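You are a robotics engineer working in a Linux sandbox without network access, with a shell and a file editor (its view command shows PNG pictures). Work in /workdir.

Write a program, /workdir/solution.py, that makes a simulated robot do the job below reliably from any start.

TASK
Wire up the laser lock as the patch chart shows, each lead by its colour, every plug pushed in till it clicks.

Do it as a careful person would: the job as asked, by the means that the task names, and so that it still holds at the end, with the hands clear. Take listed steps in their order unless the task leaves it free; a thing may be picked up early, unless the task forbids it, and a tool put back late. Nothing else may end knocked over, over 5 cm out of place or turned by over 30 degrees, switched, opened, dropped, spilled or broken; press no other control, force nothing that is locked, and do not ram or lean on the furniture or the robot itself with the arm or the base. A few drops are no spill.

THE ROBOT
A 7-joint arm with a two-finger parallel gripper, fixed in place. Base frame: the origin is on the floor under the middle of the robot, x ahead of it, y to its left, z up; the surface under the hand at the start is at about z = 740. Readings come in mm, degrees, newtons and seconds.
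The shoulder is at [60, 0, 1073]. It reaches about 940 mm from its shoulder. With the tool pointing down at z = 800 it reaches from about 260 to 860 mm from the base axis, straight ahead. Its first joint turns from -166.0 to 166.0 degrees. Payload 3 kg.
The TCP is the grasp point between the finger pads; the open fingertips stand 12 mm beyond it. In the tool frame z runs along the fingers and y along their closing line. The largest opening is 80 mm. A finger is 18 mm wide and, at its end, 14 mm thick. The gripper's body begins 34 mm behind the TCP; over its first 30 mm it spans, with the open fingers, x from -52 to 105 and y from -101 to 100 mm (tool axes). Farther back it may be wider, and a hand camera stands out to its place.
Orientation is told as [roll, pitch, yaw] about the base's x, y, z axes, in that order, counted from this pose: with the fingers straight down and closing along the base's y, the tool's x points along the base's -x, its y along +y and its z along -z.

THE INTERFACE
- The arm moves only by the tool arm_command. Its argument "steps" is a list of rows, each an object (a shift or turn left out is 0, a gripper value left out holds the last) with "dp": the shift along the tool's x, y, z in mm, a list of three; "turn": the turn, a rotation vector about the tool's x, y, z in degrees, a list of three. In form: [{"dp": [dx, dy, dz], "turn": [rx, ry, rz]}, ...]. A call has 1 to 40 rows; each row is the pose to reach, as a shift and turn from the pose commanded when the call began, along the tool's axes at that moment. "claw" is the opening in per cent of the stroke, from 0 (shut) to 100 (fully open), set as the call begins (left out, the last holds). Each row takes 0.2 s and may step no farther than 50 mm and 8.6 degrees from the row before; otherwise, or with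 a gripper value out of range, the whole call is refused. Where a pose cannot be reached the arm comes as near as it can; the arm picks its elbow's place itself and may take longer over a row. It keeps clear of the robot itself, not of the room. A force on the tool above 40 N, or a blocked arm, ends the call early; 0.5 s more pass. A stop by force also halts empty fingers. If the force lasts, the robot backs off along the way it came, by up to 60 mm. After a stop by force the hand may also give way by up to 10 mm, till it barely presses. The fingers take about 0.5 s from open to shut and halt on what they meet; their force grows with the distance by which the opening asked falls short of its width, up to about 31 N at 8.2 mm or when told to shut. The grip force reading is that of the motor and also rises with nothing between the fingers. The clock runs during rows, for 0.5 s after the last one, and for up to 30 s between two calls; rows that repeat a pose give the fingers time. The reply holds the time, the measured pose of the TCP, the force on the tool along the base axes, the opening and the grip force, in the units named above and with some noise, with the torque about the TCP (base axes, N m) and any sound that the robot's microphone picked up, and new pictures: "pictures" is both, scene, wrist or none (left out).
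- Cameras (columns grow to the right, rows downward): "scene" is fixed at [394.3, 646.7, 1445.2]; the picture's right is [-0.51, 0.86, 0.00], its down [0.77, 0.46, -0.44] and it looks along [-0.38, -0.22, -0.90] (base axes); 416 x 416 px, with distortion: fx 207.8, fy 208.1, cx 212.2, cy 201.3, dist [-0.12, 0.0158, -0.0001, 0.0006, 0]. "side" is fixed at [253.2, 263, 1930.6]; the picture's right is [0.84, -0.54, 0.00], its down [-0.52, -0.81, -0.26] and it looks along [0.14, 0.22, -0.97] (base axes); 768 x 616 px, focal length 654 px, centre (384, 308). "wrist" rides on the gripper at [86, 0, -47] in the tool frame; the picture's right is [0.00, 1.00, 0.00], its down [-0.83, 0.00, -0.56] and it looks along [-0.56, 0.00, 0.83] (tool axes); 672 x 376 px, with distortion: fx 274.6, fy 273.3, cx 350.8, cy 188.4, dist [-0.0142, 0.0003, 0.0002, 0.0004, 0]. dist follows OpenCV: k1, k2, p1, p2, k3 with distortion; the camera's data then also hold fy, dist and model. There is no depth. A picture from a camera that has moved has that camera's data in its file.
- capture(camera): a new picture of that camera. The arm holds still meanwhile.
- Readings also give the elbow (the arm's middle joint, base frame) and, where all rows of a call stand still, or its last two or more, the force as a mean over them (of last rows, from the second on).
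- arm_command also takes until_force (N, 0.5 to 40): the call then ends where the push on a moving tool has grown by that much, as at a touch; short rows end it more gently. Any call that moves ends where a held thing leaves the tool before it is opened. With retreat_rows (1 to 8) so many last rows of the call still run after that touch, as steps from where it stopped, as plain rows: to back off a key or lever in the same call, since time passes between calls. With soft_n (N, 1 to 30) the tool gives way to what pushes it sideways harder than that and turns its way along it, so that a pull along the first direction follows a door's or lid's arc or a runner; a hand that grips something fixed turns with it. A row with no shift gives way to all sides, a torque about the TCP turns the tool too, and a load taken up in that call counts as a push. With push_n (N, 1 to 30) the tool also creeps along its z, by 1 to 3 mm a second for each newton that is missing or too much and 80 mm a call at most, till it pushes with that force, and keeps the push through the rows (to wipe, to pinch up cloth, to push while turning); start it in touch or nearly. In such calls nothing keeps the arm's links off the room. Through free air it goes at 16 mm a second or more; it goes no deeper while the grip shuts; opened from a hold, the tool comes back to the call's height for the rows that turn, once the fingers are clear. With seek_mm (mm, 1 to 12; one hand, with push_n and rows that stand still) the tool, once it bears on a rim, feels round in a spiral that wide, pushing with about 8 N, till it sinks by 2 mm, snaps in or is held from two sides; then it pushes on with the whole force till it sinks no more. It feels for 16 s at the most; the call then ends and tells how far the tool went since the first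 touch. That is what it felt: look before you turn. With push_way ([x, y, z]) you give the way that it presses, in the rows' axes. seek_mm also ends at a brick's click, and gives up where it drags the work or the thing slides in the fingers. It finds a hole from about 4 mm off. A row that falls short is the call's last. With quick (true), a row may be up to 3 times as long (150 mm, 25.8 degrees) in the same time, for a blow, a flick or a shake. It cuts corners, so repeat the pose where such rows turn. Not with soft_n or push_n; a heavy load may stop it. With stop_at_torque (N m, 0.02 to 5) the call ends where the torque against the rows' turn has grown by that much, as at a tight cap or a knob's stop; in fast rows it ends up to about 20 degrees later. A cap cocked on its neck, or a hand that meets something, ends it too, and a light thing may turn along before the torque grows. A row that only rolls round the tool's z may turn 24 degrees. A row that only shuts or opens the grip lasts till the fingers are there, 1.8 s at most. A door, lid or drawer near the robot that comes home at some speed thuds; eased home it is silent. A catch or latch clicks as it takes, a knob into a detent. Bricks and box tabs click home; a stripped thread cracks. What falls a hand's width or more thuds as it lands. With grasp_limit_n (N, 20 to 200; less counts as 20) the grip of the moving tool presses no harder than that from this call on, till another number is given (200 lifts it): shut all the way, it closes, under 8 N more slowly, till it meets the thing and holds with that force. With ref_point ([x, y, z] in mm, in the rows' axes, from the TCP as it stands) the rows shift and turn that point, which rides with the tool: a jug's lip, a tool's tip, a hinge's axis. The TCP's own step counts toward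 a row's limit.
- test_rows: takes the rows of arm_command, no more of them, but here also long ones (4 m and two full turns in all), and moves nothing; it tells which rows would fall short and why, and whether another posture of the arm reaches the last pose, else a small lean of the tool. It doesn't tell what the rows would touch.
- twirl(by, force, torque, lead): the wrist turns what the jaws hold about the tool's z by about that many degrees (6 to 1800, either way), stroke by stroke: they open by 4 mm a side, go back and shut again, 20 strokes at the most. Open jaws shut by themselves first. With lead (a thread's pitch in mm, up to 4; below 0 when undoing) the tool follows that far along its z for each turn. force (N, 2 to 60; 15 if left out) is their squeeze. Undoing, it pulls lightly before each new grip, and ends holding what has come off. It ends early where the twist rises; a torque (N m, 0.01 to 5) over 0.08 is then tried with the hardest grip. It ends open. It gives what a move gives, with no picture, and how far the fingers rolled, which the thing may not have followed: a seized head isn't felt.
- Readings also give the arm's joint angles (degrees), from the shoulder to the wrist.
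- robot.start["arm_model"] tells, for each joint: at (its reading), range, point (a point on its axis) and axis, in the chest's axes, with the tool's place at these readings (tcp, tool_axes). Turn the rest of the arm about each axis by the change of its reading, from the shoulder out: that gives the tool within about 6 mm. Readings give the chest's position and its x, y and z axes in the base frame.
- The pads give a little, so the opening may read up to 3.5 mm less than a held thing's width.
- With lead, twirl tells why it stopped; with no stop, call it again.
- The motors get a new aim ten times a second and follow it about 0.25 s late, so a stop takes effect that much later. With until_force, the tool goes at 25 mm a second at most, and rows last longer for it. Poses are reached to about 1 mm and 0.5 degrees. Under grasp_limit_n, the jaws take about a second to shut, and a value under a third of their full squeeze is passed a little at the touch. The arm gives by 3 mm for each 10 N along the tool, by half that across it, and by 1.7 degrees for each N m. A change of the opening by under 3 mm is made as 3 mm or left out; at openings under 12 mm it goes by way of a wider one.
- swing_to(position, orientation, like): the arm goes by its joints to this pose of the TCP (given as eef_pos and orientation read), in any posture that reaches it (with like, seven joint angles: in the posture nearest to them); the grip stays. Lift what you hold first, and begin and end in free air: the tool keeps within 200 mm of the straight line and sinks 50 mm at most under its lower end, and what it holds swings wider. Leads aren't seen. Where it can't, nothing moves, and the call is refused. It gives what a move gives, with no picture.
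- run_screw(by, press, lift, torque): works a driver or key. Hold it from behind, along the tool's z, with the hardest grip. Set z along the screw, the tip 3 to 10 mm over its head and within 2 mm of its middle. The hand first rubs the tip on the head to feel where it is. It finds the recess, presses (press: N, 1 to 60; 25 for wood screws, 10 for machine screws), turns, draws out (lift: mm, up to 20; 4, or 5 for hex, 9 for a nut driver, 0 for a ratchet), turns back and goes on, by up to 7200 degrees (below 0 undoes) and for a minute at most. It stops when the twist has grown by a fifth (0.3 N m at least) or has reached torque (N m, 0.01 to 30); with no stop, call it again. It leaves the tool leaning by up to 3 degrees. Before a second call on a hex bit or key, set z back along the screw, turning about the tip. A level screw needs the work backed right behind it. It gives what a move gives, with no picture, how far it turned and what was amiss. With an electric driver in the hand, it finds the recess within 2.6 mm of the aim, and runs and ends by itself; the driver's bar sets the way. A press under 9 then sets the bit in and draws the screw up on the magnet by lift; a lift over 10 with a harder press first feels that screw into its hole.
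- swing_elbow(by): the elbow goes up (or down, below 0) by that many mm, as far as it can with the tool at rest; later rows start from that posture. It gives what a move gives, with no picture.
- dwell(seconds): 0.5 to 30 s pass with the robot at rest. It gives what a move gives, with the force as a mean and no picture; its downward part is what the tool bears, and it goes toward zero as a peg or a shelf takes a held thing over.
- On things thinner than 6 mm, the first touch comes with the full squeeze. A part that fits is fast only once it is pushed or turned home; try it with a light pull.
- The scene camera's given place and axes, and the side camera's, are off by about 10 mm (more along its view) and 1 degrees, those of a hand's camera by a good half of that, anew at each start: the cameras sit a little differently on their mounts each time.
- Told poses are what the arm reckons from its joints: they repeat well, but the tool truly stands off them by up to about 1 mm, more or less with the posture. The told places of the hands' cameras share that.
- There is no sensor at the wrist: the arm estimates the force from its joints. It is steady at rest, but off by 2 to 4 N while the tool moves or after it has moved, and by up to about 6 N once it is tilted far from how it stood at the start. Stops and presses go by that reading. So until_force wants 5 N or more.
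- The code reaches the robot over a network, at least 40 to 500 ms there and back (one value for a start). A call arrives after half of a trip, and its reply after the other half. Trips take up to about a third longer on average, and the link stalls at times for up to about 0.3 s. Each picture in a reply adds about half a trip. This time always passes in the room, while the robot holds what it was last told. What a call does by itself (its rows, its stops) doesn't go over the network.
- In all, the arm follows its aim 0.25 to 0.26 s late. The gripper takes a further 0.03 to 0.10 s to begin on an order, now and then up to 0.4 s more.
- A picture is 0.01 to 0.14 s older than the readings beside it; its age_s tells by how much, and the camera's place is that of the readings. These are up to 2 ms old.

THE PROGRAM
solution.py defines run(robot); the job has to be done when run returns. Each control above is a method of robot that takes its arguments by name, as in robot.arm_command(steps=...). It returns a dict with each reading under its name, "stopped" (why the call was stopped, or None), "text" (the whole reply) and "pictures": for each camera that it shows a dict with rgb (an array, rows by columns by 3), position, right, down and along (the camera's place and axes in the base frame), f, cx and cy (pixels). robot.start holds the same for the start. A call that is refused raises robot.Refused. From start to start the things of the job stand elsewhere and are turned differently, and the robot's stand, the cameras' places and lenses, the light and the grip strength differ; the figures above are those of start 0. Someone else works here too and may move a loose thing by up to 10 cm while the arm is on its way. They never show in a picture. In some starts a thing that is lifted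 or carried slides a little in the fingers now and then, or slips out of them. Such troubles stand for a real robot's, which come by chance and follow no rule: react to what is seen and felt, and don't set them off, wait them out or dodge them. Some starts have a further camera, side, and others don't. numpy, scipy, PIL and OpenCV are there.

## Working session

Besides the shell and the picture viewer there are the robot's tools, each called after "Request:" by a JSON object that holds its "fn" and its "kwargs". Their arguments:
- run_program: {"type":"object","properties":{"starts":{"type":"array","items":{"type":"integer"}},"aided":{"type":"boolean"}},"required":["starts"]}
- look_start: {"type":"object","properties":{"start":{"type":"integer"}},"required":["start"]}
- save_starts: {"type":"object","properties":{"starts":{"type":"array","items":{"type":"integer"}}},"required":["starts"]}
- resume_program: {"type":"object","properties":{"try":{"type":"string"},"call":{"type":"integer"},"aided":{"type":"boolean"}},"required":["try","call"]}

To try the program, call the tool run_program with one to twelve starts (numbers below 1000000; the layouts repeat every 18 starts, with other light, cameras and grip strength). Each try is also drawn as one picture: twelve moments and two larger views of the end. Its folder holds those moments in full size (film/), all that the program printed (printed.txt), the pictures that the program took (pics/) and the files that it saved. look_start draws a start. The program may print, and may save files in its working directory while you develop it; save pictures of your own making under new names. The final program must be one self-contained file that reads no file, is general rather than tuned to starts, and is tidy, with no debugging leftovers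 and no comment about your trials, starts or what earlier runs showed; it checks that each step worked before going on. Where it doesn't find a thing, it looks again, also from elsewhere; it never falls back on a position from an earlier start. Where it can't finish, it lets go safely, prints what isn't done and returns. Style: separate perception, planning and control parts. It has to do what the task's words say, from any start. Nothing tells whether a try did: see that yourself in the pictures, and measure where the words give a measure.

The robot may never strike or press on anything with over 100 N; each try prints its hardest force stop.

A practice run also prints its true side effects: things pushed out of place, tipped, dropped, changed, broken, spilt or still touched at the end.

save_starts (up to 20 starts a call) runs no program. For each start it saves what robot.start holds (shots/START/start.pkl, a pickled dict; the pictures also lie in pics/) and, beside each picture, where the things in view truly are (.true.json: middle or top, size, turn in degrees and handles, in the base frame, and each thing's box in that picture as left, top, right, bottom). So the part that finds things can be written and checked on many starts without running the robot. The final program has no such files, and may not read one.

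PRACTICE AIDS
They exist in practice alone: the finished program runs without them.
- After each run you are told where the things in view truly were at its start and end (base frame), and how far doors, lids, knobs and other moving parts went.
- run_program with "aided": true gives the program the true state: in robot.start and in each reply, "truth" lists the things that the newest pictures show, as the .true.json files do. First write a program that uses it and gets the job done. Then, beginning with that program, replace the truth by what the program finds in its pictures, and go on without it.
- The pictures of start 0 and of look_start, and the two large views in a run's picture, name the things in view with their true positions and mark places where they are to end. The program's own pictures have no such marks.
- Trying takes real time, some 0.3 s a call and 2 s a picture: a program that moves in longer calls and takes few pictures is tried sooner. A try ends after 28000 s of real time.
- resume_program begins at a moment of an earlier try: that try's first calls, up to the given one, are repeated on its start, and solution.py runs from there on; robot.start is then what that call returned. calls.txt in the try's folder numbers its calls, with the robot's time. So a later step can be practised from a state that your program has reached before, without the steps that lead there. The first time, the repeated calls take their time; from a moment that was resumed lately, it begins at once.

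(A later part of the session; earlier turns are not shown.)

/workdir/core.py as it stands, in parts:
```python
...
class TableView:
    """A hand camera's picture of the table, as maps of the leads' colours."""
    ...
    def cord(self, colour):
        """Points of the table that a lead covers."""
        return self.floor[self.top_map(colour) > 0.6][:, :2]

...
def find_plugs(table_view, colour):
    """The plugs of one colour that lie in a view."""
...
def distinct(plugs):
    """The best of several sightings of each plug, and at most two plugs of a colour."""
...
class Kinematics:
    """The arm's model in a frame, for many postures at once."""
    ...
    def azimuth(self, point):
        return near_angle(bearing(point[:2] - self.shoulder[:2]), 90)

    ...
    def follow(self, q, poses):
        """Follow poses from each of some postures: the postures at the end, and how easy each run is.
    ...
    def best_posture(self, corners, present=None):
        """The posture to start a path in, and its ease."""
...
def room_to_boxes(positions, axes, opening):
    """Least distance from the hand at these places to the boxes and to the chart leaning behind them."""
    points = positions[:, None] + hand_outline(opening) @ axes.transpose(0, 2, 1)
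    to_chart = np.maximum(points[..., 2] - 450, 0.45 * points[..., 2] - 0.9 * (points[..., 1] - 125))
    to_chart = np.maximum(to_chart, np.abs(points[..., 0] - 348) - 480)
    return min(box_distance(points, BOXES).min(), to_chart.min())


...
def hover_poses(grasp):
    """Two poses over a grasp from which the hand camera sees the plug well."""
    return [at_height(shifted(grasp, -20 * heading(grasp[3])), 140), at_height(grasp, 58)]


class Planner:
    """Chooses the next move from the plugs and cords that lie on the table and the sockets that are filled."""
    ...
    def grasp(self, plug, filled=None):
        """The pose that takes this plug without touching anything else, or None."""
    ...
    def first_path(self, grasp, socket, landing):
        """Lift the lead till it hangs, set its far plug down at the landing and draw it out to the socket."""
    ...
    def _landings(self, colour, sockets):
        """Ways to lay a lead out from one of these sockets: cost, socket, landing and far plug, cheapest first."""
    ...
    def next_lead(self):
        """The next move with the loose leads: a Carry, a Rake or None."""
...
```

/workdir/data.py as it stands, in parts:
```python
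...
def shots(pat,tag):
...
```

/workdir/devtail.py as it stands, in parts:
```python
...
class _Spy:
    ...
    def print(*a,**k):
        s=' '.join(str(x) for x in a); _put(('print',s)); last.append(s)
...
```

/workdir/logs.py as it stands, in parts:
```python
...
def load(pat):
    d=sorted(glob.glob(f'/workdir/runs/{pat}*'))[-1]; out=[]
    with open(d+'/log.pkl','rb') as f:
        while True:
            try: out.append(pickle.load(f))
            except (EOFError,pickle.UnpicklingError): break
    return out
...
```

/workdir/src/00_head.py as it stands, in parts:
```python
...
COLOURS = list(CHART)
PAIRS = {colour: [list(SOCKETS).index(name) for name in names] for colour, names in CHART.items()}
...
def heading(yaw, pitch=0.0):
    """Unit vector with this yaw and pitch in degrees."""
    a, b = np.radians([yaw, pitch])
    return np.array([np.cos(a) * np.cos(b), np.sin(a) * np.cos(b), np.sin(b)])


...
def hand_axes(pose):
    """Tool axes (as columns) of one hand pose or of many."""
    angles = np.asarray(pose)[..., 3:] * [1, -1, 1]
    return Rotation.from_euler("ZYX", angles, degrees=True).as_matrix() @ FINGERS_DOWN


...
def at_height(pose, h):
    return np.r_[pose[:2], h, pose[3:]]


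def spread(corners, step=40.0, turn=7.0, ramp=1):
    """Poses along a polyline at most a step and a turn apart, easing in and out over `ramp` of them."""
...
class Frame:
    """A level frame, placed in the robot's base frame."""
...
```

```bash
cd /workdir && cat src/40_plan.py src/50_arm.py
```

```text
# ======================================================================================
# Planning: grasps, carries and rakes
# ======================================================================================

# The hand holds a plug leaning forward, so that its body clears the boxes when the plug goes in,
# and with the very tips of its fingers, so that they pass over cords that lie beside the plug.
GRIP_TILT, GRIP_BACK, GRIP_RISE = 21.0, 10.5, 10.4      # the TCP lies behind and over the plug's origin
GRIP_OPENING = 21.0
HANG_H = 410.0                                          # at this height the far plug hangs free
MIN_EASE = 5.0

Carry = namedtuple("Carry", "plug socket grasp path posture cost far_plug")
Rake = namedtuple("Rake", "plug opening start stroke posture cost")


def fingertip_drop(tilt):
    """How far the fingers' lowest edge lies under the TCP."""
    return 12 * np.cos(np.radians(tilt)) + 9 * np.sin(np.radians(tilt))


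def grip_pose(at, yaw, pitch=0.0):
    """The hand's pose when it holds a plug that lies so."""
    position = at - GRIP_BACK * heading(yaw, pitch) + GRIP_RISE * heading(yaw, pitch + 90)
    position[2] = max(position[2], fingertip_drop(GRIP_TILT + pitch) + 1.5)
    return np.array([*position, yaw, GRIP_TILT + pitch, 0])


def socket_pose(socket, short=0.0):
    """The hand's pose when its plug is `short` mm from home in a socket."""
    return grip_pose(seated_plug(socket) + [0, -short, 0.6], 90.0)


def entry_path(socket):
    """From over the cords in front of a socket to just before it."""
    before = socket_pose(socket, 18)
    return [shifted(before, [0, -22, 38]), shifted(before, [0, -3, 14]), before]


def hover_poses(grasp):
    """Two poses over a grasp from which the hand camera sees the plug well."""
    return [at_height(shifted(grasp, -20 * heading(grasp[3])), 140), at_height(grasp, 58)]


class Planner:
    """Chooses the next move from the plugs and cords that lie on the table and the sockets that are filled."""

    def __init__(self, kinematics, sockets):
        self.kinematics, self.sockets = kinematics, sockets
        self.plugs, self.cords, self.filled = [], {}, set()
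        self.setbacks = []                      # what was tried, on which colour, and where

    def note_setback(self, what, plug):
        self.setbacks.append((what, plug.colour, plug.at))

    def _setbacks(self, what, plug):
        return sum(kind == what and colour == plug.colour and np.linalg.norm(at - plug.at) < 30
                   for kind, colour, at in self.setbacks)

    def filled_of(self, colour):
        return [socket for socket in PAIRS[colour] if socket in self.filled]

    def _obstacles(self, plug, filled):
        """All other plugs as balls, with the first stretch of cord of those that are in."""
        balls = [plug_balls(other.at, other.yaw, other.pitch) for other in self.plugs
                 if other.colour != plug.colour or np.linalg.norm(other.at - plug.at) > 25]
        for socket in self.sockets[sorted(filled)]:
            balls += [plug_balls(seated_plug(socket), 90), [[*(socket - [0, 42, 1]), 2]]]
        return np.vstack(balls + [np.zeros((0, 4))])

    def grasp(self, plug, filled=None):
        """The pose that takes this plug without touching anything else, or None."""
        balls = self._obstacles(plug, self.filled if filled is None else filled)
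        for twist in (0, -6, 6, -12, 12):
            pose = grip_pose(plug.at, self.kinematics.wrist_yaw(plug.yaw, plug.at), plug.pitch)
            pose[3] += twist
            if room_to_boxes(pose[None, :3], hand_axes([pose]), GRIP_OPENING) > 4 and all(
                    room_to_balls(shifted(pose, rise * UP), GRIP_OPENING, balls) > 0.5 for rise in (0, 15, 30)):
                return pose
        return None

    def _feasible(self, grasp, path):
        """The posture for taking a plug and carrying it along a path, and a cost for its lack of ease."""
        poses = spread([grasp, *path])
        if room_to_boxes(poses[:, :3], hand_axes(poses), 13) < 2.5:
            return None, np.inf
        posture, ease = self.kinematics.best_posture([*hover_poses(grasp), grasp, *path])
        return (posture, max(0, 15 - ease) / 8) if ease > MIN_EASE else (None, np.inf)

    def second_path(self, grasp, socket):
        """A low carry that turns the lead into a loop in front of the panel."""
        lifted = np.array([*grasp[:2], 85, grasp[3], 12, 0])
        out = np.array([grasp[0], min(grasp[1], -125), *lifted[2:]])
        facing = np.array([self.sockets[socket, 0], -125, 90, 90, 12, 0])
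        return [shifted(grasp, 25 * UP), lifted, out, facing, *entry_path(self.sockets[socket])]

    def first_path(self, grasp, socket, landing):
        """Lift the lead till it hangs, set its far plug down at the landing and draw it out to the socket."""
        entry = entry_path(self.sockets[socket])
        line = np.r_[entry[0][:2] - landing[:2], 0]
        length, yaw = np.linalg.norm(line), near_angle(bearing(line), 90)
        path = [shifted(grasp, 25 * UP), np.array([grasp[0], min(grasp[1], -130), HANG_H, grasp[3], 6, 0])]
        for along, h, facing, tilt in ((53, HANG_H, 0, 6), (53, 355, 0, 6), (110, 335, 0, 6), (180, 300, 0, 6),
                                       (255, 250, 0, 8), (300, 190, 0.3, 10), (length, 135, 0.85, 15)):
            spot = landing + line * min(1, along / length)
            path.append(np.array([*spot[:2], h, yaw + facing * (90 - yaw), tilt, 0]))
        return path + entry

    def _crowding(self, spot, colour):
        """How much a plug that ends near this spot stands to be hemmed in by other leads."""
        plugs = sum(np.exp(-np.sum(((other.at - spot)[:2] / [70, 48]) ** 2)) for other in self.plugs if other.colour != colour)
        cords = sum(min(1, np.exp(-np.sum(((points - spot[:2]) / [40, 25]) ** 2, axis=1)).sum() / 60)
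                    for other, points in self.cords.items() if other != colour)
        return 3 * plugs + 0.7 * cords

    def _landings(self, colour, sockets):
        """Ways to lay a lead out from one of these sockets: cost, socket, landing and far plug, cheapest first."""
        ways = []
        for socket in sockets:
            other = sum(PAIRS[colour]) - socket
            for side in (-1, 1):
                for lane in (190, 205, 220):
                    landing = self.sockets[socket] * [1, 0, 0] + [side * np.sqrt(350 ** 2 - lane ** 2), -lane, 0]
                    spot = landing + [-side * 12, 15, PLUG_R]
                    if not -195 < landing[0] < 880:
                        continue
                    far = Plug(colour, spot, self.kinematics.wrist_yaw(90 - side * 108, spot), 0.0, 1.0)
                    grasps = [grip_pose(spot, far.yaw + twist) for twist in (0, -side * 20)]
                    costs = [self._feasible(grasp, self.second_path(grasp, other))[1] for grasp in grasps]
                    crossed = side * (other - socket) < 0
                    ways.append((costs[0] + min(costs[1], 2) + self._crowding(spot, colour) + 1.2 * crossed
                                 + abs(lane - 205) / 60, socket, landing, far))
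        return sorted((way for way in ways if np.isfinite(way[0])), key=lambda way: way[0])

    def first_carry(self, plug, grasp, sockets):
        """The best way to put this plug into one of these sockets with the far plug left easy to take, or None."""
        best = None
        for cost, socket, landing, far in self._landings(plug.colour, sockets):
            cost += self._setbacks("landing", far)
            if best is None or cost < best.cost:
                path = self.first_path(grasp, socket, landing)
                posture, strain = self._feasible(grasp, path)
                if posture is not None and (best is None or cost + strain < best.cost):
                    best = Carry(plug, socket, grasp, path, posture, cost + strain, far)
        return best

    def second_carry(self, plug):
        """The way to put a half-plugged lead's loose plug in, or None."""
        socket, = set(PAIRS[plug.colour]) - self.filled
        grasp = self.grasp(plug)
        if grasp is None or self._setbacks("grasp", plug) > 1:
            return None
        path = self.second_path(grasp, socket)
        posture, cost = self._feasible(grasp, path)
        return None if posture is None else Carry(plug, socket, grasp, path, posture, cost, None)

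    def _takeable(self, colour, filled):
        """The plugs of a loose lead that the hand can take and lift, with their grasps."""
        found = []
        for plug in self.plugs:
            grasp = self.grasp(plug, filled) if plug.colour == colour and self._setbacks("grasp", plug) < 2 else None
            if grasp is not None and self._feasible(grasp, [at_height(grasp, 250)])[0] is not None:
                found.append((plug, grasp))
        return found

    def _under_loop(self, plug, colour):
        low, high = sorted(self.sockets[PAIRS[colour], 0])
        return low - 50 < plug.at[0] < high + 50 and plug.at[1] > -155

    def next_lead(self):
        """The next move with the loose leads: a Carry, a Rake or None."""
        loose = [colour for colour in COLOURS if not self.filled_of(colour)]
        takeable = {colour: self._takeable(colour, self.filled) for colour in loose}
        rake = self.best_rake([colour for colour in loose if not takeable[colour]])
        if rake is not None:
            return rake
        options = []
        for colour in loose:
            filled = self.filled | set(PAIRS[colour])
            shut_in = [other for other in loose if other != colour and takeable[other] and not any(
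                self.grasp(plug, filled) is not None and not self._under_loop(plug, colour) for plug, _ in takeable[other])]
            for plug, grasp in takeable[colour]:
                outermost = -min(other.at[1] for other, _ in takeable[colour])
                cost = 10 * len(shut_in) + outermost / 80 + 2 * self._setbacks("grasp", plug) + 3 * (1 - plug.quality)
                options.append((cost, plug, grasp, shut_in))
        best = None
        for cost, plug, grasp, shut_in in sorted(options, key=lambda option: option[0]):
            if best is None or cost + 1 < best[0]:
                carry = self.first_carry(plug, grasp, PAIRS[plug.colour])
                if carry is not None and (best is None or cost + carry.cost < best[0]):
                    best = (cost + carry.cost, carry, shut_in)
        if best is None:
            return self.best_rake(loose)
        return self.best_rake(best[2]) or best[1]

    def best_rake(self, colours):
        rakes = [self.rake(plug) for plug in self.plugs if plug.colour in colours and self._setbacks("rake", plug) < 3]
        return min((rake for rake in rakes if rake is not None), key=lambda rake: rake.cost, default=None)

    def _hooks(self, plug):
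        """Ways to set a fingertip down between the panel and a plug's boot: cost, opening and pose."""
        balls = self._obstacles(plug, self.filled)
        across = heading(near_angle(2 * (plug.yaw + 90), 180) / 2)      # square to the plug, toward the panel
        for opening, lean, gap, tilt, cost in ((0, 0, 6, 20, 0), (0, 0, 5, 26, 0.3), (78, 15, 5, 26, 0.6),
                                               (78, -15, 5, 26, 0.6), (78, 15, 2, 26, 1.5), (78, -15, 2, 26, 1.5)):
            for square in (1, 0) if opening == 0 else (0,):
                pose = np.array([0, 0, 0, 90 + lean + square * np.clip(bearing(across) - 90, -35, 35), tilt, 0])
                finger = np.array([9, -np.sign(lean) * 47, 12])
                hook = plug.at - (31 if opening == 0 else 24) * heading(plug.yaw) + gap * across
                pose[:3] = np.r_[hook[:2], 3.0] - hand_axes(pose) @ finger
                if room_to_boxes(pose[None, :3], hand_axes([pose]), opening) > 1 and all(
                        room_to_balls(shifted(pose, rise * UP), opening, balls) > 0 for rise in (0, 15, 30)):
                    yield cost, opening, pose
                    break

    def rake(self, plug):
        """The best stroke that draws a plug away from the panel into the open, or None."""
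        if abs(heading(plug.yaw)[0]) < 0.45 or plug.at[1] < -200:
            return None
        others = np.array([other.at for other in self.plugs if other.colour != plug.colour]).reshape(-1, 3)
        strokes = []
        for lane in (140, 165, 190, 215):
            for slant in (-0.3, 0, 0.3):
                shift = (lane + plug.at[1]) * np.array([slant, -1, 0])
                if shift[1] > -30 or not -200 < plug.at[0] + shift[0] < 880:
                    continue
                swept = plug.at - 10 * heading(plug.yaw) + np.linspace(0.1, 1, 12)[:, None] * shift
                hit = np.exp(-np.sum(((others[:, None] - swept)[..., :2] / [45, 20]) ** 2, axis=2)).max(axis=1).sum()
                strokes.append((2 * hit + self._crowding(plug.at + shift, plug.colour) + abs(lane - 190) / 40
                                + abs(slant), shift))
        for cost, opening, start in self._hooks(plug):
            for stroke_cost, shift in sorted(strokes, key=lambda stroke: stroke[0])[:3]:
                level = np.r_[start[:2], start[2] - fingertip_drop(start[4]) + fingertip_drop(15), start[3], 15, 0]
                stroke = [shifted(level, shift * min(1, 45 / -shift[1])), shifted(level, shift)]
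                posture, ease = self.kinematics.best_posture([*hover_poses(start), start, *stroke, at_height(stroke[1], 100)])
                if ease > MIN_EASE:
                    unreachable = self.kinematics.wrist_yaw(plug.yaw, plug.at) - self.kinematics.azimuth(plug.at) < -70
                    cost += stroke_cost + 2 * self._setbacks("rake", plug) + 3 * unreachable
                    return Rake(plug, opening, start, stroke, posture, cost)
        return None


# ======================================================================================
# Control: the arm
# ======================================================================================

class Trouble(Exception):
    """A step did not work out; the caller looks again and tries something else."""


class Arm:
    """Moves the hand through poses given in a frame and keeps track of what was last commanded."""

    SAFE_H = 250

    def __init__(self, robot):
        self.robot, self.reply = robot, robot.start
        self.frame, self.kinematics, self.pose = Frame(), None, np.zeros(6)
        self.pose = self.measured()
        self.opening = 80.0

    def use_frame(self, frame):
        position, axes = self.frame.base(self.pose[:3]), self.frame.axes @ hand_axes(self.pose)
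        self.frame, self.kinematics = frame, Kinematics(self.robot.start, frame)
        self.pose = hand_pose(frame.local(position), frame.axes.T @ axes)
        self.pose[3] = self.kinematics.wrist_yaw(self.pose[3], self.pose)

    def measured(self):
        axes = Rotation.from_euler("xyz", self.reply["orientation"], degrees=True).as_matrix() @ FINGERS_DOWN
        return hand_pose(self.frame.local(self.reply["eef_pos"]), self.frame.axes.T @ axes, self.pose[3])

    @property
    def joints(self):
        return np.array(self.reply["joint angles"], float)

    @property
    def width(self):
        return self.reply["width"]

    @property
    def force(self):
        return np.array(self.reply["contact_force"]) @ self.frame.axes

    def heard(self, sound):
        return sound in str(self.reply.get("heard"))

    def picture(self):
        """A picture from the hand camera, once the hand has come to rest."""
        self.move(self.pose, pictures="wrist")
        return self.reply["pictures"]["wrist"]

    def _settle(self, reply, goal):
        """Note where a call has left the hand; tell whether that is its goal."""
        self.reply, self.pose = reply, goal
        now = self.measured()
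        arrived = not reply["stopped"] and np.linalg.norm(now[:3] - goal[:3]) < 5 and np.abs(now - goal)[3:].max() < 3
        if not arrived:
            self.pose = now
        return arrived

    def move(self, *corners, step=40.0, turn=7.0, ramp=1, rest=0, opening=None, **options):
        """Go through these poses and rest for some rows; tell whether the hand arrived."""
        poses = spread([self.pose, *corners], step, turn, ramp)
        poses = np.vstack([poses] + [poses[-1]] * rest)
        if opening is not None:
            self.opening, options["claw"] = opening, opening / 0.8
        while len(poses):
            count = min(40, np.argmax(np.r_[np.abs(poses[:, 3] - self.pose[3]) > 165, True]))
            part, poses = poses[:count], poses[count:]
            axes = hand_axes(self.pose)
            turns = Rotation.from_matrix(axes.T @ hand_axes(part)).as_rotvec(degrees=True)
            rows = [{"dp": shift.tolist(), "turn": turned.tolist()}
                    for shift, turned in zip((part[:, :3] - self.pose[:3]) @ axes, turns)]
            if not self._settle(self.robot.arm_command(steps=rows, **options), part[-1]):
                return False
        return True

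    def grip(self, opening):
        self.move(self.pose, rest=2, opening=opening)

    def swing(self, pose, posture):
        axes = self.frame.axes @ hand_axes(pose) @ FINGERS_DOWN
        try:
            reply = self.robot.swing_to(position=self.frame.base(pose[:3]).tolist(), like=posture.tolist(),
                                        orientation=Rotation.from_matrix(axes).as_euler("xyz", degrees=True).tolist())
        except self.robot.Refused:
            return False
        return self._settle(reply, pose)

    def _swing_is_clear(self, posture):
        tcp, axes, _, _ = self.kinematics.forward(np.linspace(self.joints, posture, 24))
        return room_to_boxes(tcp, axes, self.opening) > 25 and room_to_table(tcp, axes, self.opening) > 65

    def travel(self, pose, posture=None):
        """Bring the empty hand to a pose in free air, over the top where the direct swing isn't clear."""
        if posture is None:
            posture, ease = self.kinematics.best_posture([pose, pose], self.joints)
            if ease < 2:
                raise Trouble("a pose is out of reach")
        if self._swing_is_clear(posture) and self.swing(pose, posture):
            return
        above = at_height(pose, max(pose[2], self.SAFE_H))
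        posture = self.kinematics.follow(posture[None], spread([pose, above]))[0][0]
        self.move(at_height(self.pose, max(self.pose[2], self.SAFE_H)))
        if not (self._swing_is_clear(posture) and self.swing(above, posture)):
            middle = np.array([*(self.kinematics.shoulder[:2] + [0, 400]), 350, 90, 0, 0])
            if not (self.swing(middle, self.kinematics.best_posture([middle, middle])[0]) and self.swing(above, posture)):
                raise Trouble("the arm found no way to a pose")
        if pose[2] < above[2] and not self.move(pose):
            raise Trouble("the arm fell short of a pose")
```

```bash
cd /workdir && cat src/60_job.py; cat t13.py; cat logs.py data.py mont.py
```

```text
# ======================================================================================
# Control: the job
# ======================================================================================

class Job:
    """Looks, plans and acts, one plug at a time, till every socket is filled."""

    ROUNDS = 70

    def __init__(self, robot):
        self.robot, self.arm = robot, Arm(robot)
        self.calibration = self.planner = None
        self.far_plug = None                    # where the loose plug of a half-plugged lead should lie

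    # ---- finding the boxes

    def find_bench(self):
        """Find the boxes roughly from afar, then measure the sockets with the hand camera."""
        table_z = self.robot.start["chest position"][2] - SHOULDER_H
        fixed = [name for name in self.robot.start["pictures"] if name != "wrist"]
        pictures = [self.robot.start["pictures"][name] for name in fixed]
        for azimuth, margin in ((None, 0.1), (45, 0.08), (0, 0.06), (90, 0.04), (-45, 0.02), (135, 0), (-90, 0)):
            if azimuth is not None:
                self.arm.use_frame(Frame())
                pose = np.array([*(self.arm.kinematics.shoulder + 430 * heading(azimuth) + 150 * UP), azimuth, -5, 0])
                self.arm.swing(pose, self.arm.kinematics.best_posture([pose, pose])[0])
                pictures = [self.arm.picture()] + [self.robot.capture(camera=name)["pictures"][name] for name in fixed]
            guesses = guess_benches([View(picture, Frame()) for picture in pictures], table_z)
            sure = guesses and guesses[0][0] > max([0.3] + [score + margin for score, _ in guesses[1:]])
            if sure and self.calibrate(guesses[0][1]):
                self.planner = Planner(self.arm.kinematics, self.calibration.sockets)
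                return
        raise Trouble("the sockets were not found")

    def pictures_from(self, poses):
        """Pictures from those of these poses that the arm can take."""
        for pose in poses:
            try:
                self.arm.travel(np.array(pose, float))
            except Trouble:
                continue
            yield self.arm.picture()

    def calibrate(self, frame):
        self.arm.use_frame(frame)
        pictures = list(self.pictures_from([u, -130, 180, 90, 0, 0] for u in (170, 500)))
        frame = match_socket_row([View(picture, frame) for picture in pictures], frame)
        if frame is None:
            return False
        self.calibration = Calibration(frame)
        self.calibration.add(pictures)
        self.arm.use_frame(self.calibration.frame)
        for picture in self.pictures_from(socket_view_poses()):
            self.calibration.add([picture])
        sound = self.calibration.finish()
        self.arm.use_frame(self.calibration.frame)
        return sound

    # ---- looking at the leads

    def table_view(self, picture):
        return TableView(self.calibration.view(picture), self.arm.measured(), self.arm.width,
                         self.calibration.sockets[sorted(self.planner.filled)])

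    def loose_colours(self):
        return [colour for colour in COLOURS if len(self.planner.filled_of(colour)) < 2]

    def survey(self, spots, height=290):
        """Look down on these spots of the table and note the plugs and cords there."""
        if self.arm.opening < 70:
            self.arm.move(self.arm.pose, opening=80)
        poses = [overhead_pose(self.arm.kinematics, np.array([*spot, 0.0]), height) for spot in spots]
        views = [self.table_view(picture) for picture in self.pictures_from(pose for pose in poses if pose is not None)]
        self.planner.plugs = distinct([plug for view in views for colour in self.loose_colours()
                                       for plug in find_plugs(view, colour)])
        self.planner.cords = {colour: np.unique(np.vstack([view.cord(colour) for view in views] + [np.zeros((0, 2))]), axis=0)
                              for colour in COLOURS}

    def survey_table(self, again):
        """Look over the whole table; when looking again, from other places."""
        places = (-20, 340, 700) if not again else np.array([-90, 170, 440, 720]) + (again * 37) % 90
        places = sorted(places, reverse=bool(self.arm.pose[0] > 340))
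        self.survey([(u, -105 - 25 * (again % 3)) for u in places])

    def close_in(self, plug, replan):
        """From over a plug, measure it and its neighbours anew and bring the hand down to just over it."""
        high = self.table_view(self.arm.picture())
        near = distinct([found for colour in self.loose_colours() for found in find_plugs(high, colour)])
        seen = [found for found in near if found.colour == plug.colour and np.linalg.norm(found.at - plug.at) < 25
                and abs(near_angle(found.yaw - plug.yaw, 0)) < 35]
        if not seen:
            raise Trouble(f"the {plug.colour} plug is not where it was")
        self.planner.plugs = near + [old for old in self.planner.plugs if all(
            new.colour != old.colour or np.linalg.norm(new.at - old.at) > 25 for new in near)]
        pose = replan(seen[0])
        if pose is None:
            raise Trouble(f"no room for the hand at the {plug.colour} plug")
        pose[3] = near_angle(pose[3], self.arm.pose[3])
        return high, seen[0], pose

    # ---- handling plugs

    def pick(self, carry):
        """Take a plug from the table."""
        arm, planner = self.arm, self.planner
        planner.note_setback("grasp", carry.plug)
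        arm.travel(hover_poses(carry.grasp)[0], carry.posture)
        high, plug, grasp = self.close_in(carry.plug, planner.grasp)
        arm.move(at_height(grasp, 130), opening=GRIP_OPENING)
        if not arm.move(hover_poses(grasp)[1], rest=1, pictures="wrist"):
            raise Trouble("the hand met something on its way down")
        plug = measure_plug([high, self.table_view(arm.reply["pictures"]["wrist"])], plug)
        print("  measured", plug.colour, plug.at.round(1), round(plug.yaw), round(plug.pitch, 1), round(plug.quality, 2))
        if plug.quality < 0.4:
            raise Trouble(f"the {plug.colour} plug has moved or is covered")
        if abs(plug.at[2] - PLUG_R) < 1.5 and abs(plug.pitch) < 4:
            plug = plug._replace(at=np.r_[plug.at[:2], PLUG_R], pitch=0.0)
        grasp = planner.grasp(plug)
        if grasp is None:
            raise Trouble(f"no room for the hand at the {plug.colour} plug")
        grasp[3] = near_angle(grasp[3], arm.pose[3])
        arm.move(shifted(grasp, 16 * UP))
        if not arm.move(grasp, step=3, until_force=10) and arm.pose[2] > grasp[2] + 1.5:
            raise Trouble("the fingers came down on something")
        arm.grip(0)
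        print("  gripped", arm.width, (arm.measured() - grasp).round(1), arm.force.round(1))
        if not 10 < arm.width < 13.6:
            raise Trouble(f"the fingers did not close on the {plug.colour} plug alone")
        planner.setbacks.pop()

    def carry_along(self, *corners, **options):
        if not self.arm.move(*corners, **options) or self.arm.width < 9:
            raise Trouble("the plug slipped or the carry was stopped: " + str(self.arm.reply["stopped"] or self.arm.reply["text"][:200]))

    def push_in(self, socket):
        """Push the held plug into a socket till it clicks, trying a little higher and lower; tell whether it did."""
        arm, place = self.arm, self.calibration.sockets[socket]
        for side, rise in ((0, 0), (0, 2), (0, -2), (0, 4), (0, -4)):
            before = shifted(socket_pose(place, 16), [side, 0, rise])
            self.carry_along(before, rest=1, pictures="wrist")
            arm.move(shifted(before, [0, 21.5, 0]), step=2, until_force=24)
            print("  push", socket, rise, arm.reply.get("heard"), (arm.measured() - socket_pose(place))[:3].round(1), arm.force.round(1), arm.width)
            if arm.heard("snap"):
                return True
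            self.carry_along(shifted(arm.pose, [0, before[1] - arm.pose[1], 0]), step=8)
        return False

    def let_go(self):
        """Open the fingers a little and take the hand straight up."""
        arm = self.arm
        arm.grip(max(GRIP_OPENING + 2, arm.width + 6) if arm.width < 70 else 80)
        back = [0, -12, 0] if arm.pose[1] > -60 else [0, 0, 0]
        if arm.pose[2] < 150:
            arm.move(shifted(arm.pose, 22 * UP + np.multiply(back, 0.5)), at_height(shifted(arm.pose, back), 150))

    def put_down(self, carry):
        """Lay a plug that would not go in back on the table, so that it can be taken anew."""
        arm = self.arm
        if carry.far_plug is None:
            self.carry_along(*carry.path[::-1], shifted(carry.grasp, UP), step=25)
            return
        onward = np.sign(arm.pose[0] - carry.far_plug.at[0])
        spot = grip_pose(np.array([arm.pose[0] + 80 * onward, -185, PLUG_R + 3]), 90 - 75 * onward)
        self.carry_along(carry.path[-3], at_height(arm.pose, 150), at_height(spot, 150), shifted(spot, 20 * UP), step=25)
        arm.move(spot, step=4, until_force=8)

    def plug_in(self, carry):
        """Carry the held plug to its socket and push it home."""
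        if carry.far_plug is None:
            self.carry_along(*carry.path, step=25)
        else:
            self.carry_along(*carry.path[:2], step=25, ramp=4)
            self.carry_along(carry.path[2], step=30, ramp=6, rest=6)
            self.carry_along(*carry.path[3:], step=18, ramp=2)
        if not self.push_in(carry.socket):
            self.put_down(carry)
            raise Trouble(f"the {carry.plug.colour} plug did not click in")
        self.planner.filled.add(carry.socket)
        self.far_plug = carry.far_plug
        print(f"{carry.plug.colour} plug clicked into {list(SOCKETS)[carry.socket]}", self.arm.reply["time_s"])
        self.let_go()

    def lay_anew(self, colour):
        """Pull a half-plugged lead out again and lay it so that its loose plug lands somewhere better."""
        arm, planner = self.arm, self.planner
        socket, = planner.filled_of(colour)
        place = self.calibration.sockets[socket]
        if self.far_plug is not None:
            planner.note_setback("landing", self.far_plug)
        drawn = socket_pose(place, 22)
        carry = planner.first_carry(Plug(colour, seated_plug(place), 90.0, 0.0, 1.0), drawn, PAIRS[colour])
        if carry is None:
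            raise Trouble(f"no other way to lay the {colour} lead")
        home = shifted(socket_pose(place), -0.6 * UP)
        arm.travel(hover_poses(drawn)[0], carry.posture)
        arm.move(shifted(home, [0, -6, 30]), opening=GRIP_OPENING)
        if not arm.move(home, step=4, until_force=10):
            raise Trouble("the fingers came down on something")
        arm.grip(0)
        planner.filled.discard(socket)
        if not 10 < arm.width < 13.6:
            raise Trouble(f"the {colour} plug was not in its socket")
        arm.move(shifted(home, [0, -22, 0]), step=2)
        print("  pulled", arm.reply.get("heard"), arm.width, arm.reply["stopped"])
        self.plug_in(carry)

    def rake(self, rake):
        """Draw a plug away from the panel with a fingertip."""
        arm, planner = self.arm, self.planner
        planner.note_setback("rake", rake.plug)
        arm.travel(hover_poses(rake.start)[0], rake.posture)
        _, plug, _ = self.close_in(rake.plug, lambda seen: rake.start.copy())
        rake = planner.rake(plug)
        if rake is None:
            raise Trouble(f"no room for a finger behind the {plug.colour} plug")
        arm.move(at_height(rake.start, 130), opening=rake.opening)
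        arm.move(shifted(rake.start, 16 * UP), step=25)
        arm.move(rake.start, step=3, until_force=8)
        print("  rake", plug.colour, plug.at.round(), round(plug.yaw), rake.opening, rake.start.round(), rake.stroke[1].round(), (arm.measured() - rake.start)[:3].round(1), arm.force.round(1))
        stuck = max(0.0, arm.pose[2] - rake.start[2])
        arm.move(*[shifted(pose, stuck * UP) for pose in rake.stroke], step=5, turn=2, until_force=12)
        arm.move(shifted(arm.pose, [0, 6, 0]), shifted(arm.pose, [0, 14, 25]), at_height(arm.pose, 150))

    # ---- the whole

    def finish_lead(self, colour):
        """Put the second plug of a lead in."""
        spots = [] if self.far_plug is None else [(self.far_plug.at[0], -150)]
        for again in range(-len(spots), 2):
            self.survey(spots) if again < 0 else self.survey_table(again)
            loose = [plug for plug in self.planner.plugs if plug.colour == colour]
            if loose:
                break
        print("  far plug", None if self.far_plug is None else self.far_plug.at.round(), [(p.at.round(), round(p.yaw), round(p.quality, 2)) for p in loose])
        carry = self.planner.second_carry(loose[0]) if loose else None
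        if carry is None:
            self.lay_anew(colour)
        else:
            self.pick(carry)
            self.plug_in(carry)

    def start_lead(self, again):
        """Put the first plug of a loose lead in, or make room for that."""
        self.survey_table(again)
        move = self.planner.next_lead()
        note("plan", (self.planner.plugs, move, set(self.planner.filled)))
        if move is None:
            raise Trouble("no plug can be taken")
        if isinstance(move, Rake):
            self.rake(move)
        else:
            self.pick(move)
            self.plug_in(move)

    def wire(self):
        failures = 0
        for _ in range(self.ROUNDS):
            if len(self.planner.filled) == len(SOCKETS) or failures > 7:
                break
            half = [colour for colour in COLOURS if len(self.planner.filled_of(colour)) == 1]
            try:
                self.finish_lead(half[0]) if half else self.start_lead(failures)
                failures = 0
            except Trouble as trouble:
                print(f"trying again: {trouble}", self.arm.reply["time_s"])
                failures += 1
                self.let_go()


def run(robot):
    job = Job(robot)
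    job.find_bench()
    c = job.calibration
    note('cal', (c.frame.origin, c.frame.yaw, c.mount, c.sockets))
    print('cal', c.frame.origin.round(1), np.percentile(np.abs(c._errors(c.values)[:-13]), [50, 95]).round(2))
    job.wire()
    job.survey_table(0)
    print("filled", len(job.planner.filled))
from data import *
import time
for st in (112,116,120,122,124,125):
    L=load(f'010_start{st}'); o,y,m,S=[e[2] for e in L if e[0]=='note' and e[1]=='cal'][0]
    P=Planner(Kinematics(L[0][1],Frame(o,y)),S); V=[TableView(v,v.hand,v.opening,[]) for v in shots(f'010_start{st}','survey')]
    P.plugs=distinct([p for v in V for c in COLOURS for p in find_plugs(v,c)]); P.cords={c:np.vstack([v.cord(c) for v in V]) for c in COLOURS}
    out=[];t=time.time()
    for _ in range(16):
        m=P.next_lead()
        if m is None: break
        if isinstance(m,Rake):
            out.append(f'rake {m.plug.colour}{m.plug.at[:2].round().astype(int).tolist()} o{m.opening}'); sh=m.stroke[1][:3]-m.start[:3]; sh[2]=0
            P.plugs=[p if p is not m.plug else p._replace(at=p.at+sh,yaw=p.yaw-25*np.sign(heading(p.yaw)[0])) for p in P.plugs]
        else:
            out.append(f'{m.plug.colour}>{m.socket}@{m.far_plug.at[0]:.0f} c{m.cost:.1f}'); P.filled|=set(PAIRS[m.plug.colour]); P.plugs=[p for p in P.plugs if p.colour!=m.plug.colour]; P.cords.pop(m.plug.colour)
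    print(st,len(P.filled),round(time.time()-t,1),'; '.join(out))
import pickle,glob,cv2,numpy as np
def load(pat):
    d=sorted(glob.glob(f'/workdir/runs/{pat}*'))[-1]; out=[]
    with open(d+'/log.pkl','rb') as f:
        while True:
            try: out.append(pickle.load(f))
            except (EOFError,pickle.UnpicklingError): break
    return out
def pic(r,c='wrist'):
    p=dict(r['pictures'][c]); p['rgb']=cv2.imdecode(p['rgb'],1); return p
from core import *
from logs import *
def shots(pat,tag):
    L=load(pat); o,y,m,S=[e[2] for e in L if e[0]=='note' and e[1]=='cal'][0]; F=Frame(o,y); out=[]; on=False
    for e in L:
        if e[0]=='note': on=e[1]==tag
        if e[0]=='call' and 'eef_pos' in e[4]: r=e[4]
        if on and e[0]=='call' and 'wrist' in e[4]['pictures']:
            v=View(pic(e[4]),F,m); v.truth=[(t['name'].split()[0],F.local(t['centre']),t['yaw']-y) for t in e[4].get('truth',[]) if t['name'].endswith('plug')]; out.append(v)
            v.hand=hand_pose(F.local(r['eef_pos']),F.axes.T@Rotation.from_euler('xyz',r['orientation'],degrees=True).as_matrix()@FINGERS_DOWN); v.opening=r['width']; v.n=e[1]
    return out
def gam(im): return np.ascontiguousarray((255*(im[...,::-1]/255.)**0.8).astype(np.uint8))
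def draw(im,v,p,col=(0,255,0),s=1,off=(0,0)):
    e=heading(p.yaw,p.pitch); w=v.eye-p.at; w=w-e*(w@e); w/=np.linalg.norm(w); n=np.cross(e,w); t=np.linspace(0,2*np.pi,20)[:,None]
    for a,b,r0,r1 in (BOOT,BODY,SLEEVE,PIN):
        P=np.vstack([p.at+a*e+r0*(np.cos(t)*n+np.sin(t)*w),p.at+b*e+r1*(np.cos(t)*n+np.sin(t)*w)])
        cv2.polylines(im,[cv2.convexHull((((v.project(P)-off+0.5)*s-0.5)*16).astype(np.int32))],True,col,1,cv2.LINE_AA,4)
def overlay(tv,ps):
    v=tv.view; im=gam(v.rgb); im[~tv.usable]//=2
    for p in ps: draw(im,v,p)
    im=np.ascontiguousarray(im[::-1,::-1])
    for p in ps:
        x,y=v.project(p.at); cv2.putText(im,f'{p.colour[:3]}{p.quality*100:.0f}',(int(672-x-20),int(376-y-14)),0,0.45,(0,255,255),1,cv2.LINE_AA)
    return im
import cv2, numpy as np, sys
def mont(ims,cols,scale=1.0,out='v/a.png',labels=None):
    ims=[cv2.resize(im,None,fx=scale,fy=scale,interpolation=cv2.INTER_CUBIC if scale>1 else cv2.INTER_AREA) for im in ims]
    h=max(i.shape[0] for i in ims); w=max(i.shape[1] for i in ims)
    ims=[cv2.copyMakeBorder(i,0,h-i.shape[0],0,w-i.shape[1],cv2.BORDER_CONSTANT) for i in ims]
    if labels is not None:
        for i,l in zip(ims,labels): cv2.putText(i,str(l),(4,16),0,0.55,(0,255,255),1,cv2.LINE_AA)
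    while len(ims)%cols: ims.append(ims[0]*0)
    cv2.imwrite(out,np.vstack([np.hstack(ims[r:r+cols]) for r in range(0,len(ims),cols)]))
if __name__=='__main__':
    import glob
    d=sys.argv[1]; cols=int(sys.argv[2]); scale=float(sys.argv[3]); ids=sys.argv[4:]
    d=glob.glob(f'runs/{d}*')[0]
    ims=[]
    for i in ids:
        if i.isdigit(): ims.append(np.ascontiguousarray(cv2.imread(f'{d}/pics/{int(i):03d}_wrist.png')[::-1,::-1]))
        else:
            n,c=i.split('_'); ims.append(cv2.imread(f'{d}/pics/{int(n):03d}_{c}.png'))
    mont(ims,cols,scale,labels=ids)
```

```bash
cd /workdir && cat > t14.py <<'EOF'
from data import *
import time
for st in (112,120,122,124,125):
    L=load(f'010_start{st}'); o,y,m,S=[e[2] for e in L if e[0]=='note' and e[1]=='cal'][0]
    P=Planner(Kinematics(L[0][1],Frame(o,y)),S); V=[TableView(v,v.hand,v.opening,[]) for v in shots(f'010_start{st}','survey')]
    P.plugs=distinct([p for v in V for c in COLOURS for p in find_plugs(v,c)]); P.cords={c:np.vstack([v.cord(c) for v in V]) for c in COLOURS}
    out=[];t=time.time()
    for _ in range(16):
        m=P.next_lead()
        if m is None: break
        if isinstance(m,Rake):
            out.append(f'rake {m.plug.colour}{m.plug.at[:2].round().astype(int).tolist()} o{m.opening}'); sh=m.stroke[1][:3]-m.start[:3]; sh[2]=0
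            P.plugs=[p if p is not m.plug else p._replace(at=p.at+sh,yaw=p.yaw-25*np.sign(heading(p.yaw)[0])) for p in P.plugs]
        else:
            out.append(f'{m.plug.colour}>{m.socket}@{m.far_plug.at[0]:.0f} c{m.cost:.1f}'); P.filled|=set(PAIRS[m.plug.colour]); P.plugs=[p for p in P.plugs if p.colour!=m.plug.colour]; P.cords.pop(m.plug.colour)
    print(st,len(P.filled),P.kinematics.shoulder.round(),'; '.join(out))
    for p in P.plugs:
        g=P.grasp(p); print('   ',p.colour,p.at.round(),round(p.yaw),'az',round(P.kinematics.azimuth(p.at)),'grasp',None if g is None else g.round())
        if g is not None:
            print('      lift',P.kinematics.best_posture([*hover_poses(g),g,at_height(g,250)]))
            W=P._landings(p.colour,PAIRS[p.colour]); print('      landings',[(round(w[0],1),w[1],w[2].round()) for w in W])
            for w in W[:4]:
                path=P.first_path(g,w[1],w[2]); poses=spread([g,*path]); print('       ',room_to_boxes(poses[:,:3],hand_axes(poses),13).round(1),P.kinematics.best_posture([*hover_poses(g),g,*path]))
EOF
python3 t14.py
```

```text
112 14 [  98. -545.  334.] rake yellow[480, -75] o0; rake orange[-140, -23] o0; rake green[288, -76] o0; white>8@108 c1.1; purple>9@712 c1.3; blue>7@588 c1.2; red>4@-74 c1.6; black>15@424 c1.3; orange>14@384 c0.4; yellow>2@-179 c1.0; rake green[288, -165] o78
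    green [ 288. -215.    6.] 298 az 60 grasp [ 283. -206.   17.  -62.   21.    0.]
      lift (array([  9.37464019,   2.68520899, -30.59984371, 146.85663531,
       -20.09601102,  46.58147193, 146.37041676]), np.float64(-28.20460261048015))
      landings [(0.0, 5, array([ -58., -205.,    0.])), (0.0, 3, array([ 417., -205.,    0.])), (0.2, 5, array([ -68., -190.,    0.])), (0.2, 3, array([ 427., -190.,    0.])), (0.2, 3, array([ 405., -220.,    0.])), (np.float64(0.3), 5, array([ -46., -220.,    0.])), (1.2, 5, array([ 510., -205.,    0.])), (1.2, 3, array([-151., -205.,    0.])), (1.4, 5, array([ 520., -190.,    0.])), (1.4, 5, array([ 498., -220.,    0.])), (1.4, 3, array([-161., -190.,    0.])), (1.4, 3, array([-139., -220.,    0.]))]
        9.7 (array([ 24.64835621,   3.28654928, -45.738705  , 146.94095829,
       -18.78891202,  46.26702147, 145.39919255]), np.float64(-31.914083400527602))
        9.7 (array([  9.37464019,   2.68520899, -30.59984371, 146.85663531,
       -20.09601102,  46.58147193, 146.37041676]), np.float64(-27.370416761320456))
        9.7 (array([  9.37464019,   2.68520899, -30.59984371, 146.85663531,
       -20.09601102,  46.58147193, 146.37041676]), np.float64(-30.930974251339464))
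        9.7 (array([  9.37464019,   2.68520899, -30.59984371, 146.85663531,
       -20.09601102,  46.58147193, 146.37041676]), np.float64(-27.370416761320456))
    green [-57.   0.   6.] 165 az 106 grasp None
120 14 [ 158. -604.  333.] rake black[-90, -84] o0; rake green[-136, 7] o78; rake orange[-26, -25] o78; rake white[463, -58] o0; rake purple[751, -75] o0; white>6@526 c0.7; purple>9@690 c1.5; black>12@281 c2.5; yellow>2@375 c2.4; orange>14@384 c0.1; green>3@415 c0.5; rake red[473, -107] o0; red>4@458 c1.2
    blue [-116. -206.    6.] 177 az 125 grasp [-106. -207.   17.  177.   21.    0.]
      lift (array([ 41.58568709,  18.15455083,  73.8802158 , 151.13425792,
         5.35091122,  14.062264  , -68.63530492]), np.float64(14.905879008517111))
      landings [(0.0, 7, array([ 590., -205.,    0.])), (0.0, 10, array([ 199., -205.,    0.])), (0.2, 7, array([ 600., -190.,    0.])), (0.2, 7, array([ 578., -220.,    0.])), (0.2, 10, array([ 189., -190.,    0.])), (0.2, 10, array([ 211., -220.,    0.])), (1.2, 7, array([  22., -205.,    0.])), (1.2, 10, array([ 767., -205.,    0.])), (1.4, 7, array([  12., -190.,    0.])), (1.4, 7, array([  34., -220.,    0.])), (1.4, 10, array([ 777., -190.,    0.])), (1.4, 10, array([ 755., -220.,    0.]))]
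        9.7 (array([105.61276474,   4.92043024,  16.04435981, 147.82259804,
        47.19369447,  21.74934352, -98.65103267]), np.float64(-1.0525753778412366))
        9.7 (array([105.61276474,   4.92043024,  16.04435981, 147.82259804,
        47.19369447,  21.74934352, -98.65103267]), np.float64(-1.0458430688541682))
        9.7 (array([105.61276474,   4.92043024,  16.04435981, 147.82259804,
        47.19369447,  21.74934352, -98.65103267]), np.float64(-0.9898116371908472))
        9.7 (array([105.61276474,   4.92043024,  16.04435981, 147.82259804,
        47.19369447,  21.74934352, -98.65103267]), np.float64(-0.9954535394886861))
    blue [ 239. -226.    6.] -2 az 78 grasp [ 229. -226.   17.   -2.   21.    0.]
      lift (array([131.83695426,  -6.07916108, -46.14126735, 156.41353809,
       -46.20130734,  36.42312388, 127.89660689]), np.float64(-8.896606892492542))
      landings [(0.0, 7, array([ 590., -205.,    0.])), (0.0, 10, array([ 199., -205.,    0.])), (0.2, 7, array([ 600., -190.,    0.])), (0.2, 7, array([ 578., -220.,    0.])), (0.2, 10, array([ 189., -190.,    0.])), (0.2, 10, array([ 211., -220.,    0.])), (1.2, 7, array([  22., -205.,    0.])), (1.2, 10, array([ 767., -205.,    0.])), (1.4, 7, array([  12., -190.,    0.])), (1.4, 7, array([  34., -220.,    0.])), (1.4, 10, array([ 777., -190.,    0.])), (1.4, 10, array([ 755., -220.,    0.]))]
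        9.7 (array([131.83695426,  -6.07916108, -46.14126735, 156.41353809,
       -46.20130734,  36.42312388, 127.89660689]), np.float64(-15.224511745974496))
        9.7 (array([116.87134106,  -5.02340147, -30.91088302, 156.69419834,
       -43.91111383,  35.21873089, 126.32438106]), np.float64(-15.456878278139811))
        9.7 (array([131.83695426,  -6.07916108, -46.14126735, 156.41353809,
       -46.20130734,  36.42312388, 127.89660689]), np.float64(-15.30957965038445))
        9.7 (array([131.83695426,  -6.07916108, -46.14126735, 156.41353809,
       -46.20130734,  36.42312388, 127.89660689]), np.float64(-15.054839204181945))
122 14 [ 392. -611.  333.] rake orange[-94, -77] o0; rake white[397, -39] o0; rake purple[308, -67] o0; black>12@845 c0.5; orange>11@805 c0.9; yellow>2@-167 c1.5; red>4@-86 c1.0; rake white[428, -140] o0; purple>9@701 c0.0; white>6@548 c0.3; blue>7@578 c0.0
    green [237. -29.   6.] -6 az 105 grasp None
    green [-116.   19.    6.] 171 az 129 grasp None
124 14 [ 158. -655.  333.] rake purple[804, -68] o78; rake white[320, -71] o0; rake orange[-55, -40] o78; green>5@508 c2.5; white>8@118 c0.2; yellow>2@-167 c1.6; orange>14@384 c1.0; black>15@414 c0.7; blue>10@211 c0.9; red>4@-86 c0.0
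    purple [450. -24.   6.] 175 az 65 grasp None
    purple [ 841. -190.    6.] -32 az 34 grasp [ 832. -184.   17.  -32.   21.    0.]
      lift (array([ 65.0940112 ,  75.52269232, -56.90253915,  50.07054626,
        37.74238153,  64.83464109,  62.02808717]), np.float64(7.356517976152787))
      landings [(0.0, 9, array([ 714., -205.,    0.])), (0.0, 13, array([ 332., -205.,    0.])), (0.2, 9, array([ 724., -190.,    0.])), (0.2, 9, array([ 702., -220.,    0.])), (0.2, 13, array([ 322., -190.,    0.])), (0.2, 13, array([ 344., -220.,    0.])), (1.2, 9, array([ 146., -205.,    0.])), (1.4, 9, array([ 136., -190.,    0.])), (1.4, 9, array([ 158., -220.,    0.]))]
        9.9 (array([ 65.0940112 ,  75.52269232, -56.90253915,  50.07054626,
        37.74238153,  64.83464109,  62.02808717]), np.float64(-1294.095507302385))
        9.8 (array([ 27.02536239,  65.94539505,  28.00629657,  49.13134225,
       -49.57441126,  68.17341966,  89.27846453]), np.float64(-1021.2848779847791))
        9.9 (array([ 47.82494007,  63.17223055, -15.20997315,  51.69042868,
        -7.56297395,  60.05630003,  76.93984994]), np.float64(-1163.5960330424564))
        9.9 (array([ 60.80768321,  70.12298507, -43.68701698,  51.07817765,
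        22.96638505,  61.748058  ,  66.36386854]), np.float64(-1202.7194819847134))
125 14 [ 391. -612.  334.] rake orange[23, -46] o0; rake yellow[727, -38] o0; black>12@835 c0.4; white>8@118 c0.7; purple>13@334 c1.6; orange>11@805 c0.7; blue>10@211 c0.0; red>4@-74 c0.9; yellow>2@375 c4.6
    green [268. -14.   6.] -2 az 102 grasp None
    green [-86.  15.   6.] 172 az 127 grasp None
```

```bash
cd /workdir && cat >> data.py <<'EOF'
def why(K,corners):
    q,e=K.best_posture(corners); print('ease',round(e,1),'limits',K.limits.round().tolist()); q=q[None]
    for p in np.vstack([corners[0],spread(corners,50,10)]):
        q0=q; q,e=K.follow(q,p[None])
        if e[0]<8: print('   ',p.round(),q[0].round(),'ease',e.round(1),'dq',np.abs(q-q0).max().round())
EOF
cat > t15.py <<'EOF'
from data import *
np.set_printoptions(suppress=True,linewidth=200)
st=120
L=load(f'010_start{st}'); o,y,m,S=[e[2] for e in L if e[0]=='note' and e[1]=='cal'][0]
P=Planner(Kinematics(L[0][1],Frame(o,y)),S)
g=np.array([-106,-207,17,177,21,0.])
why(P.kinematics,[*hover_poses(g),g,*P.first_path(g,7,np.array([590,-205,0.]))])
why(P.kinematics,[*hover_poses(g),g,*P.first_path(g,10,np.array([199,-205,0.]))])
EOF
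python3 t15.py
```

```text
ease -1.0 limits [[-164.0, -99.0, -164.0, 6.0, -164.0, -33.0, -209.0], [164.0, 99.0, 164.0, 174.0, 164.0, 179.0, 119.0]]
    [ -86. -208.  140.  177.   21.    0.] [106.   5.  16. 148.  47.  22. -99.] ease [4.5] dq 0.0
    [ -98. -207.   92.  177.   21.    0.] [ 106.   14.   18.  145.   54.   15. -106.] ease [3.7] dq 9.0
    [-106. -207.   44.  177.   21.    0.] [ 104.   24.   21.  140.   62.    9. -115.] ease [6.7] dq 10.0
    [-106. -207.   40.  177.   21.    0.] [ 104.   25.   22.  140.   63.    9. -116.] ease [7.4] dq 1.0
    [-106. -207.   89.  177.   19.    0.] [ 111.   15.   14.  144.   51.   15. -101.] ease [0.7] dq 15.0
    [-106. -207.  138.  177.   17.    0.] [116.   6.   8. 146.  37.  21. -88.] ease [-1.] dq 13.0
    [-106. -207.  187.  177.   15.    0.] [117.  -1.   5. 146.  26.  29. -77.] ease [0.8] dq 11.0
    [-106. -207.  237.  177.   13.    0.] [117.  -7.   5. 144.  19.  37. -70.] ease [2.8] dq 8.0
    [-106. -207.  286.  177.   11.    0.] [116. -12.   5. 141.  14.  46. -65.] ease [3.8] dq 9.0
    [-106. -207.  335.  177.    9.    0.] [116. -15.   5. 136.  11.  55. -62.] ease [3.9] dq 9.0
    [-106. -207.  385.  177.    7.    0.] [115. -17.   6. 130.   8.  63. -59.] ease [3.3] dq 9.0
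ease -1.0 limits [[-164.0, -99.0, -164.0, 6.0, -164.0, -33.0, -209.0], [164.0, 99.0, 164.0, 174.0, 164.0, 179.0, 119.0]]
    [ -86. -208.  140.  177.   21.    0.] [106.   5.  16. 148.  47.  22. -99.] ease [4.5] dq 0.0
    [ -98. -207.   92.  177.   21.    0.] [ 106.   14.   18.  145.   54.   15. -106.] ease [3.7] dq 9.0
    [-106. -207.   44.  177.   21.    0.] [ 104.   24.   21.  140.   62.    9. -115.] ease [6.8] dq 10.0
    [-106. -207.   40.  177.   21.    0.] [ 104.   25.   22.  140.   63.    9. -116.] ease [7.3] dq 1.0
    [-106. -207.   89.  177.   19.    0.] [ 111.   15.   14.  144.   50.   15. -101.] ease [0.6] dq 15.0
    [-106. -207.  139.  177.   17.    0.] [116.   6.   8. 146.  37.  21. -87.] ease [-1.] dq 13.0
    [-106. -207.  188.  177.   15.    0.] [117.  -1.   5. 146.  26.  29. -77.] ease [0.8] dq 11.0
    [-106. -207.  238.  177.   13.    0.] [117.  -7.   5. 144.  19.  37. -70.] ease [2.8] dq 8.0
    [-106. -207.  287.  177.   11.    0.] [116. -12.   5. 140.  14.  46. -65.] ease [3.8] dq 9.0
    [-106. -207.  336.  177.    9.    0.] [116. -15.   5. 136.  11.  55. -62.] ease [3.9] dq 9.0
    [-106. -207.  386.  177.    7.    0.] [115. -17.   6. 129.   8.  63. -59.] ease [3.3] dq 9.0
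    [ -94. -206.  410.  172.    6.    0.] [114. -18.   6. 127.   7.  67. -55.] ease [5.9] dq 5.0
```

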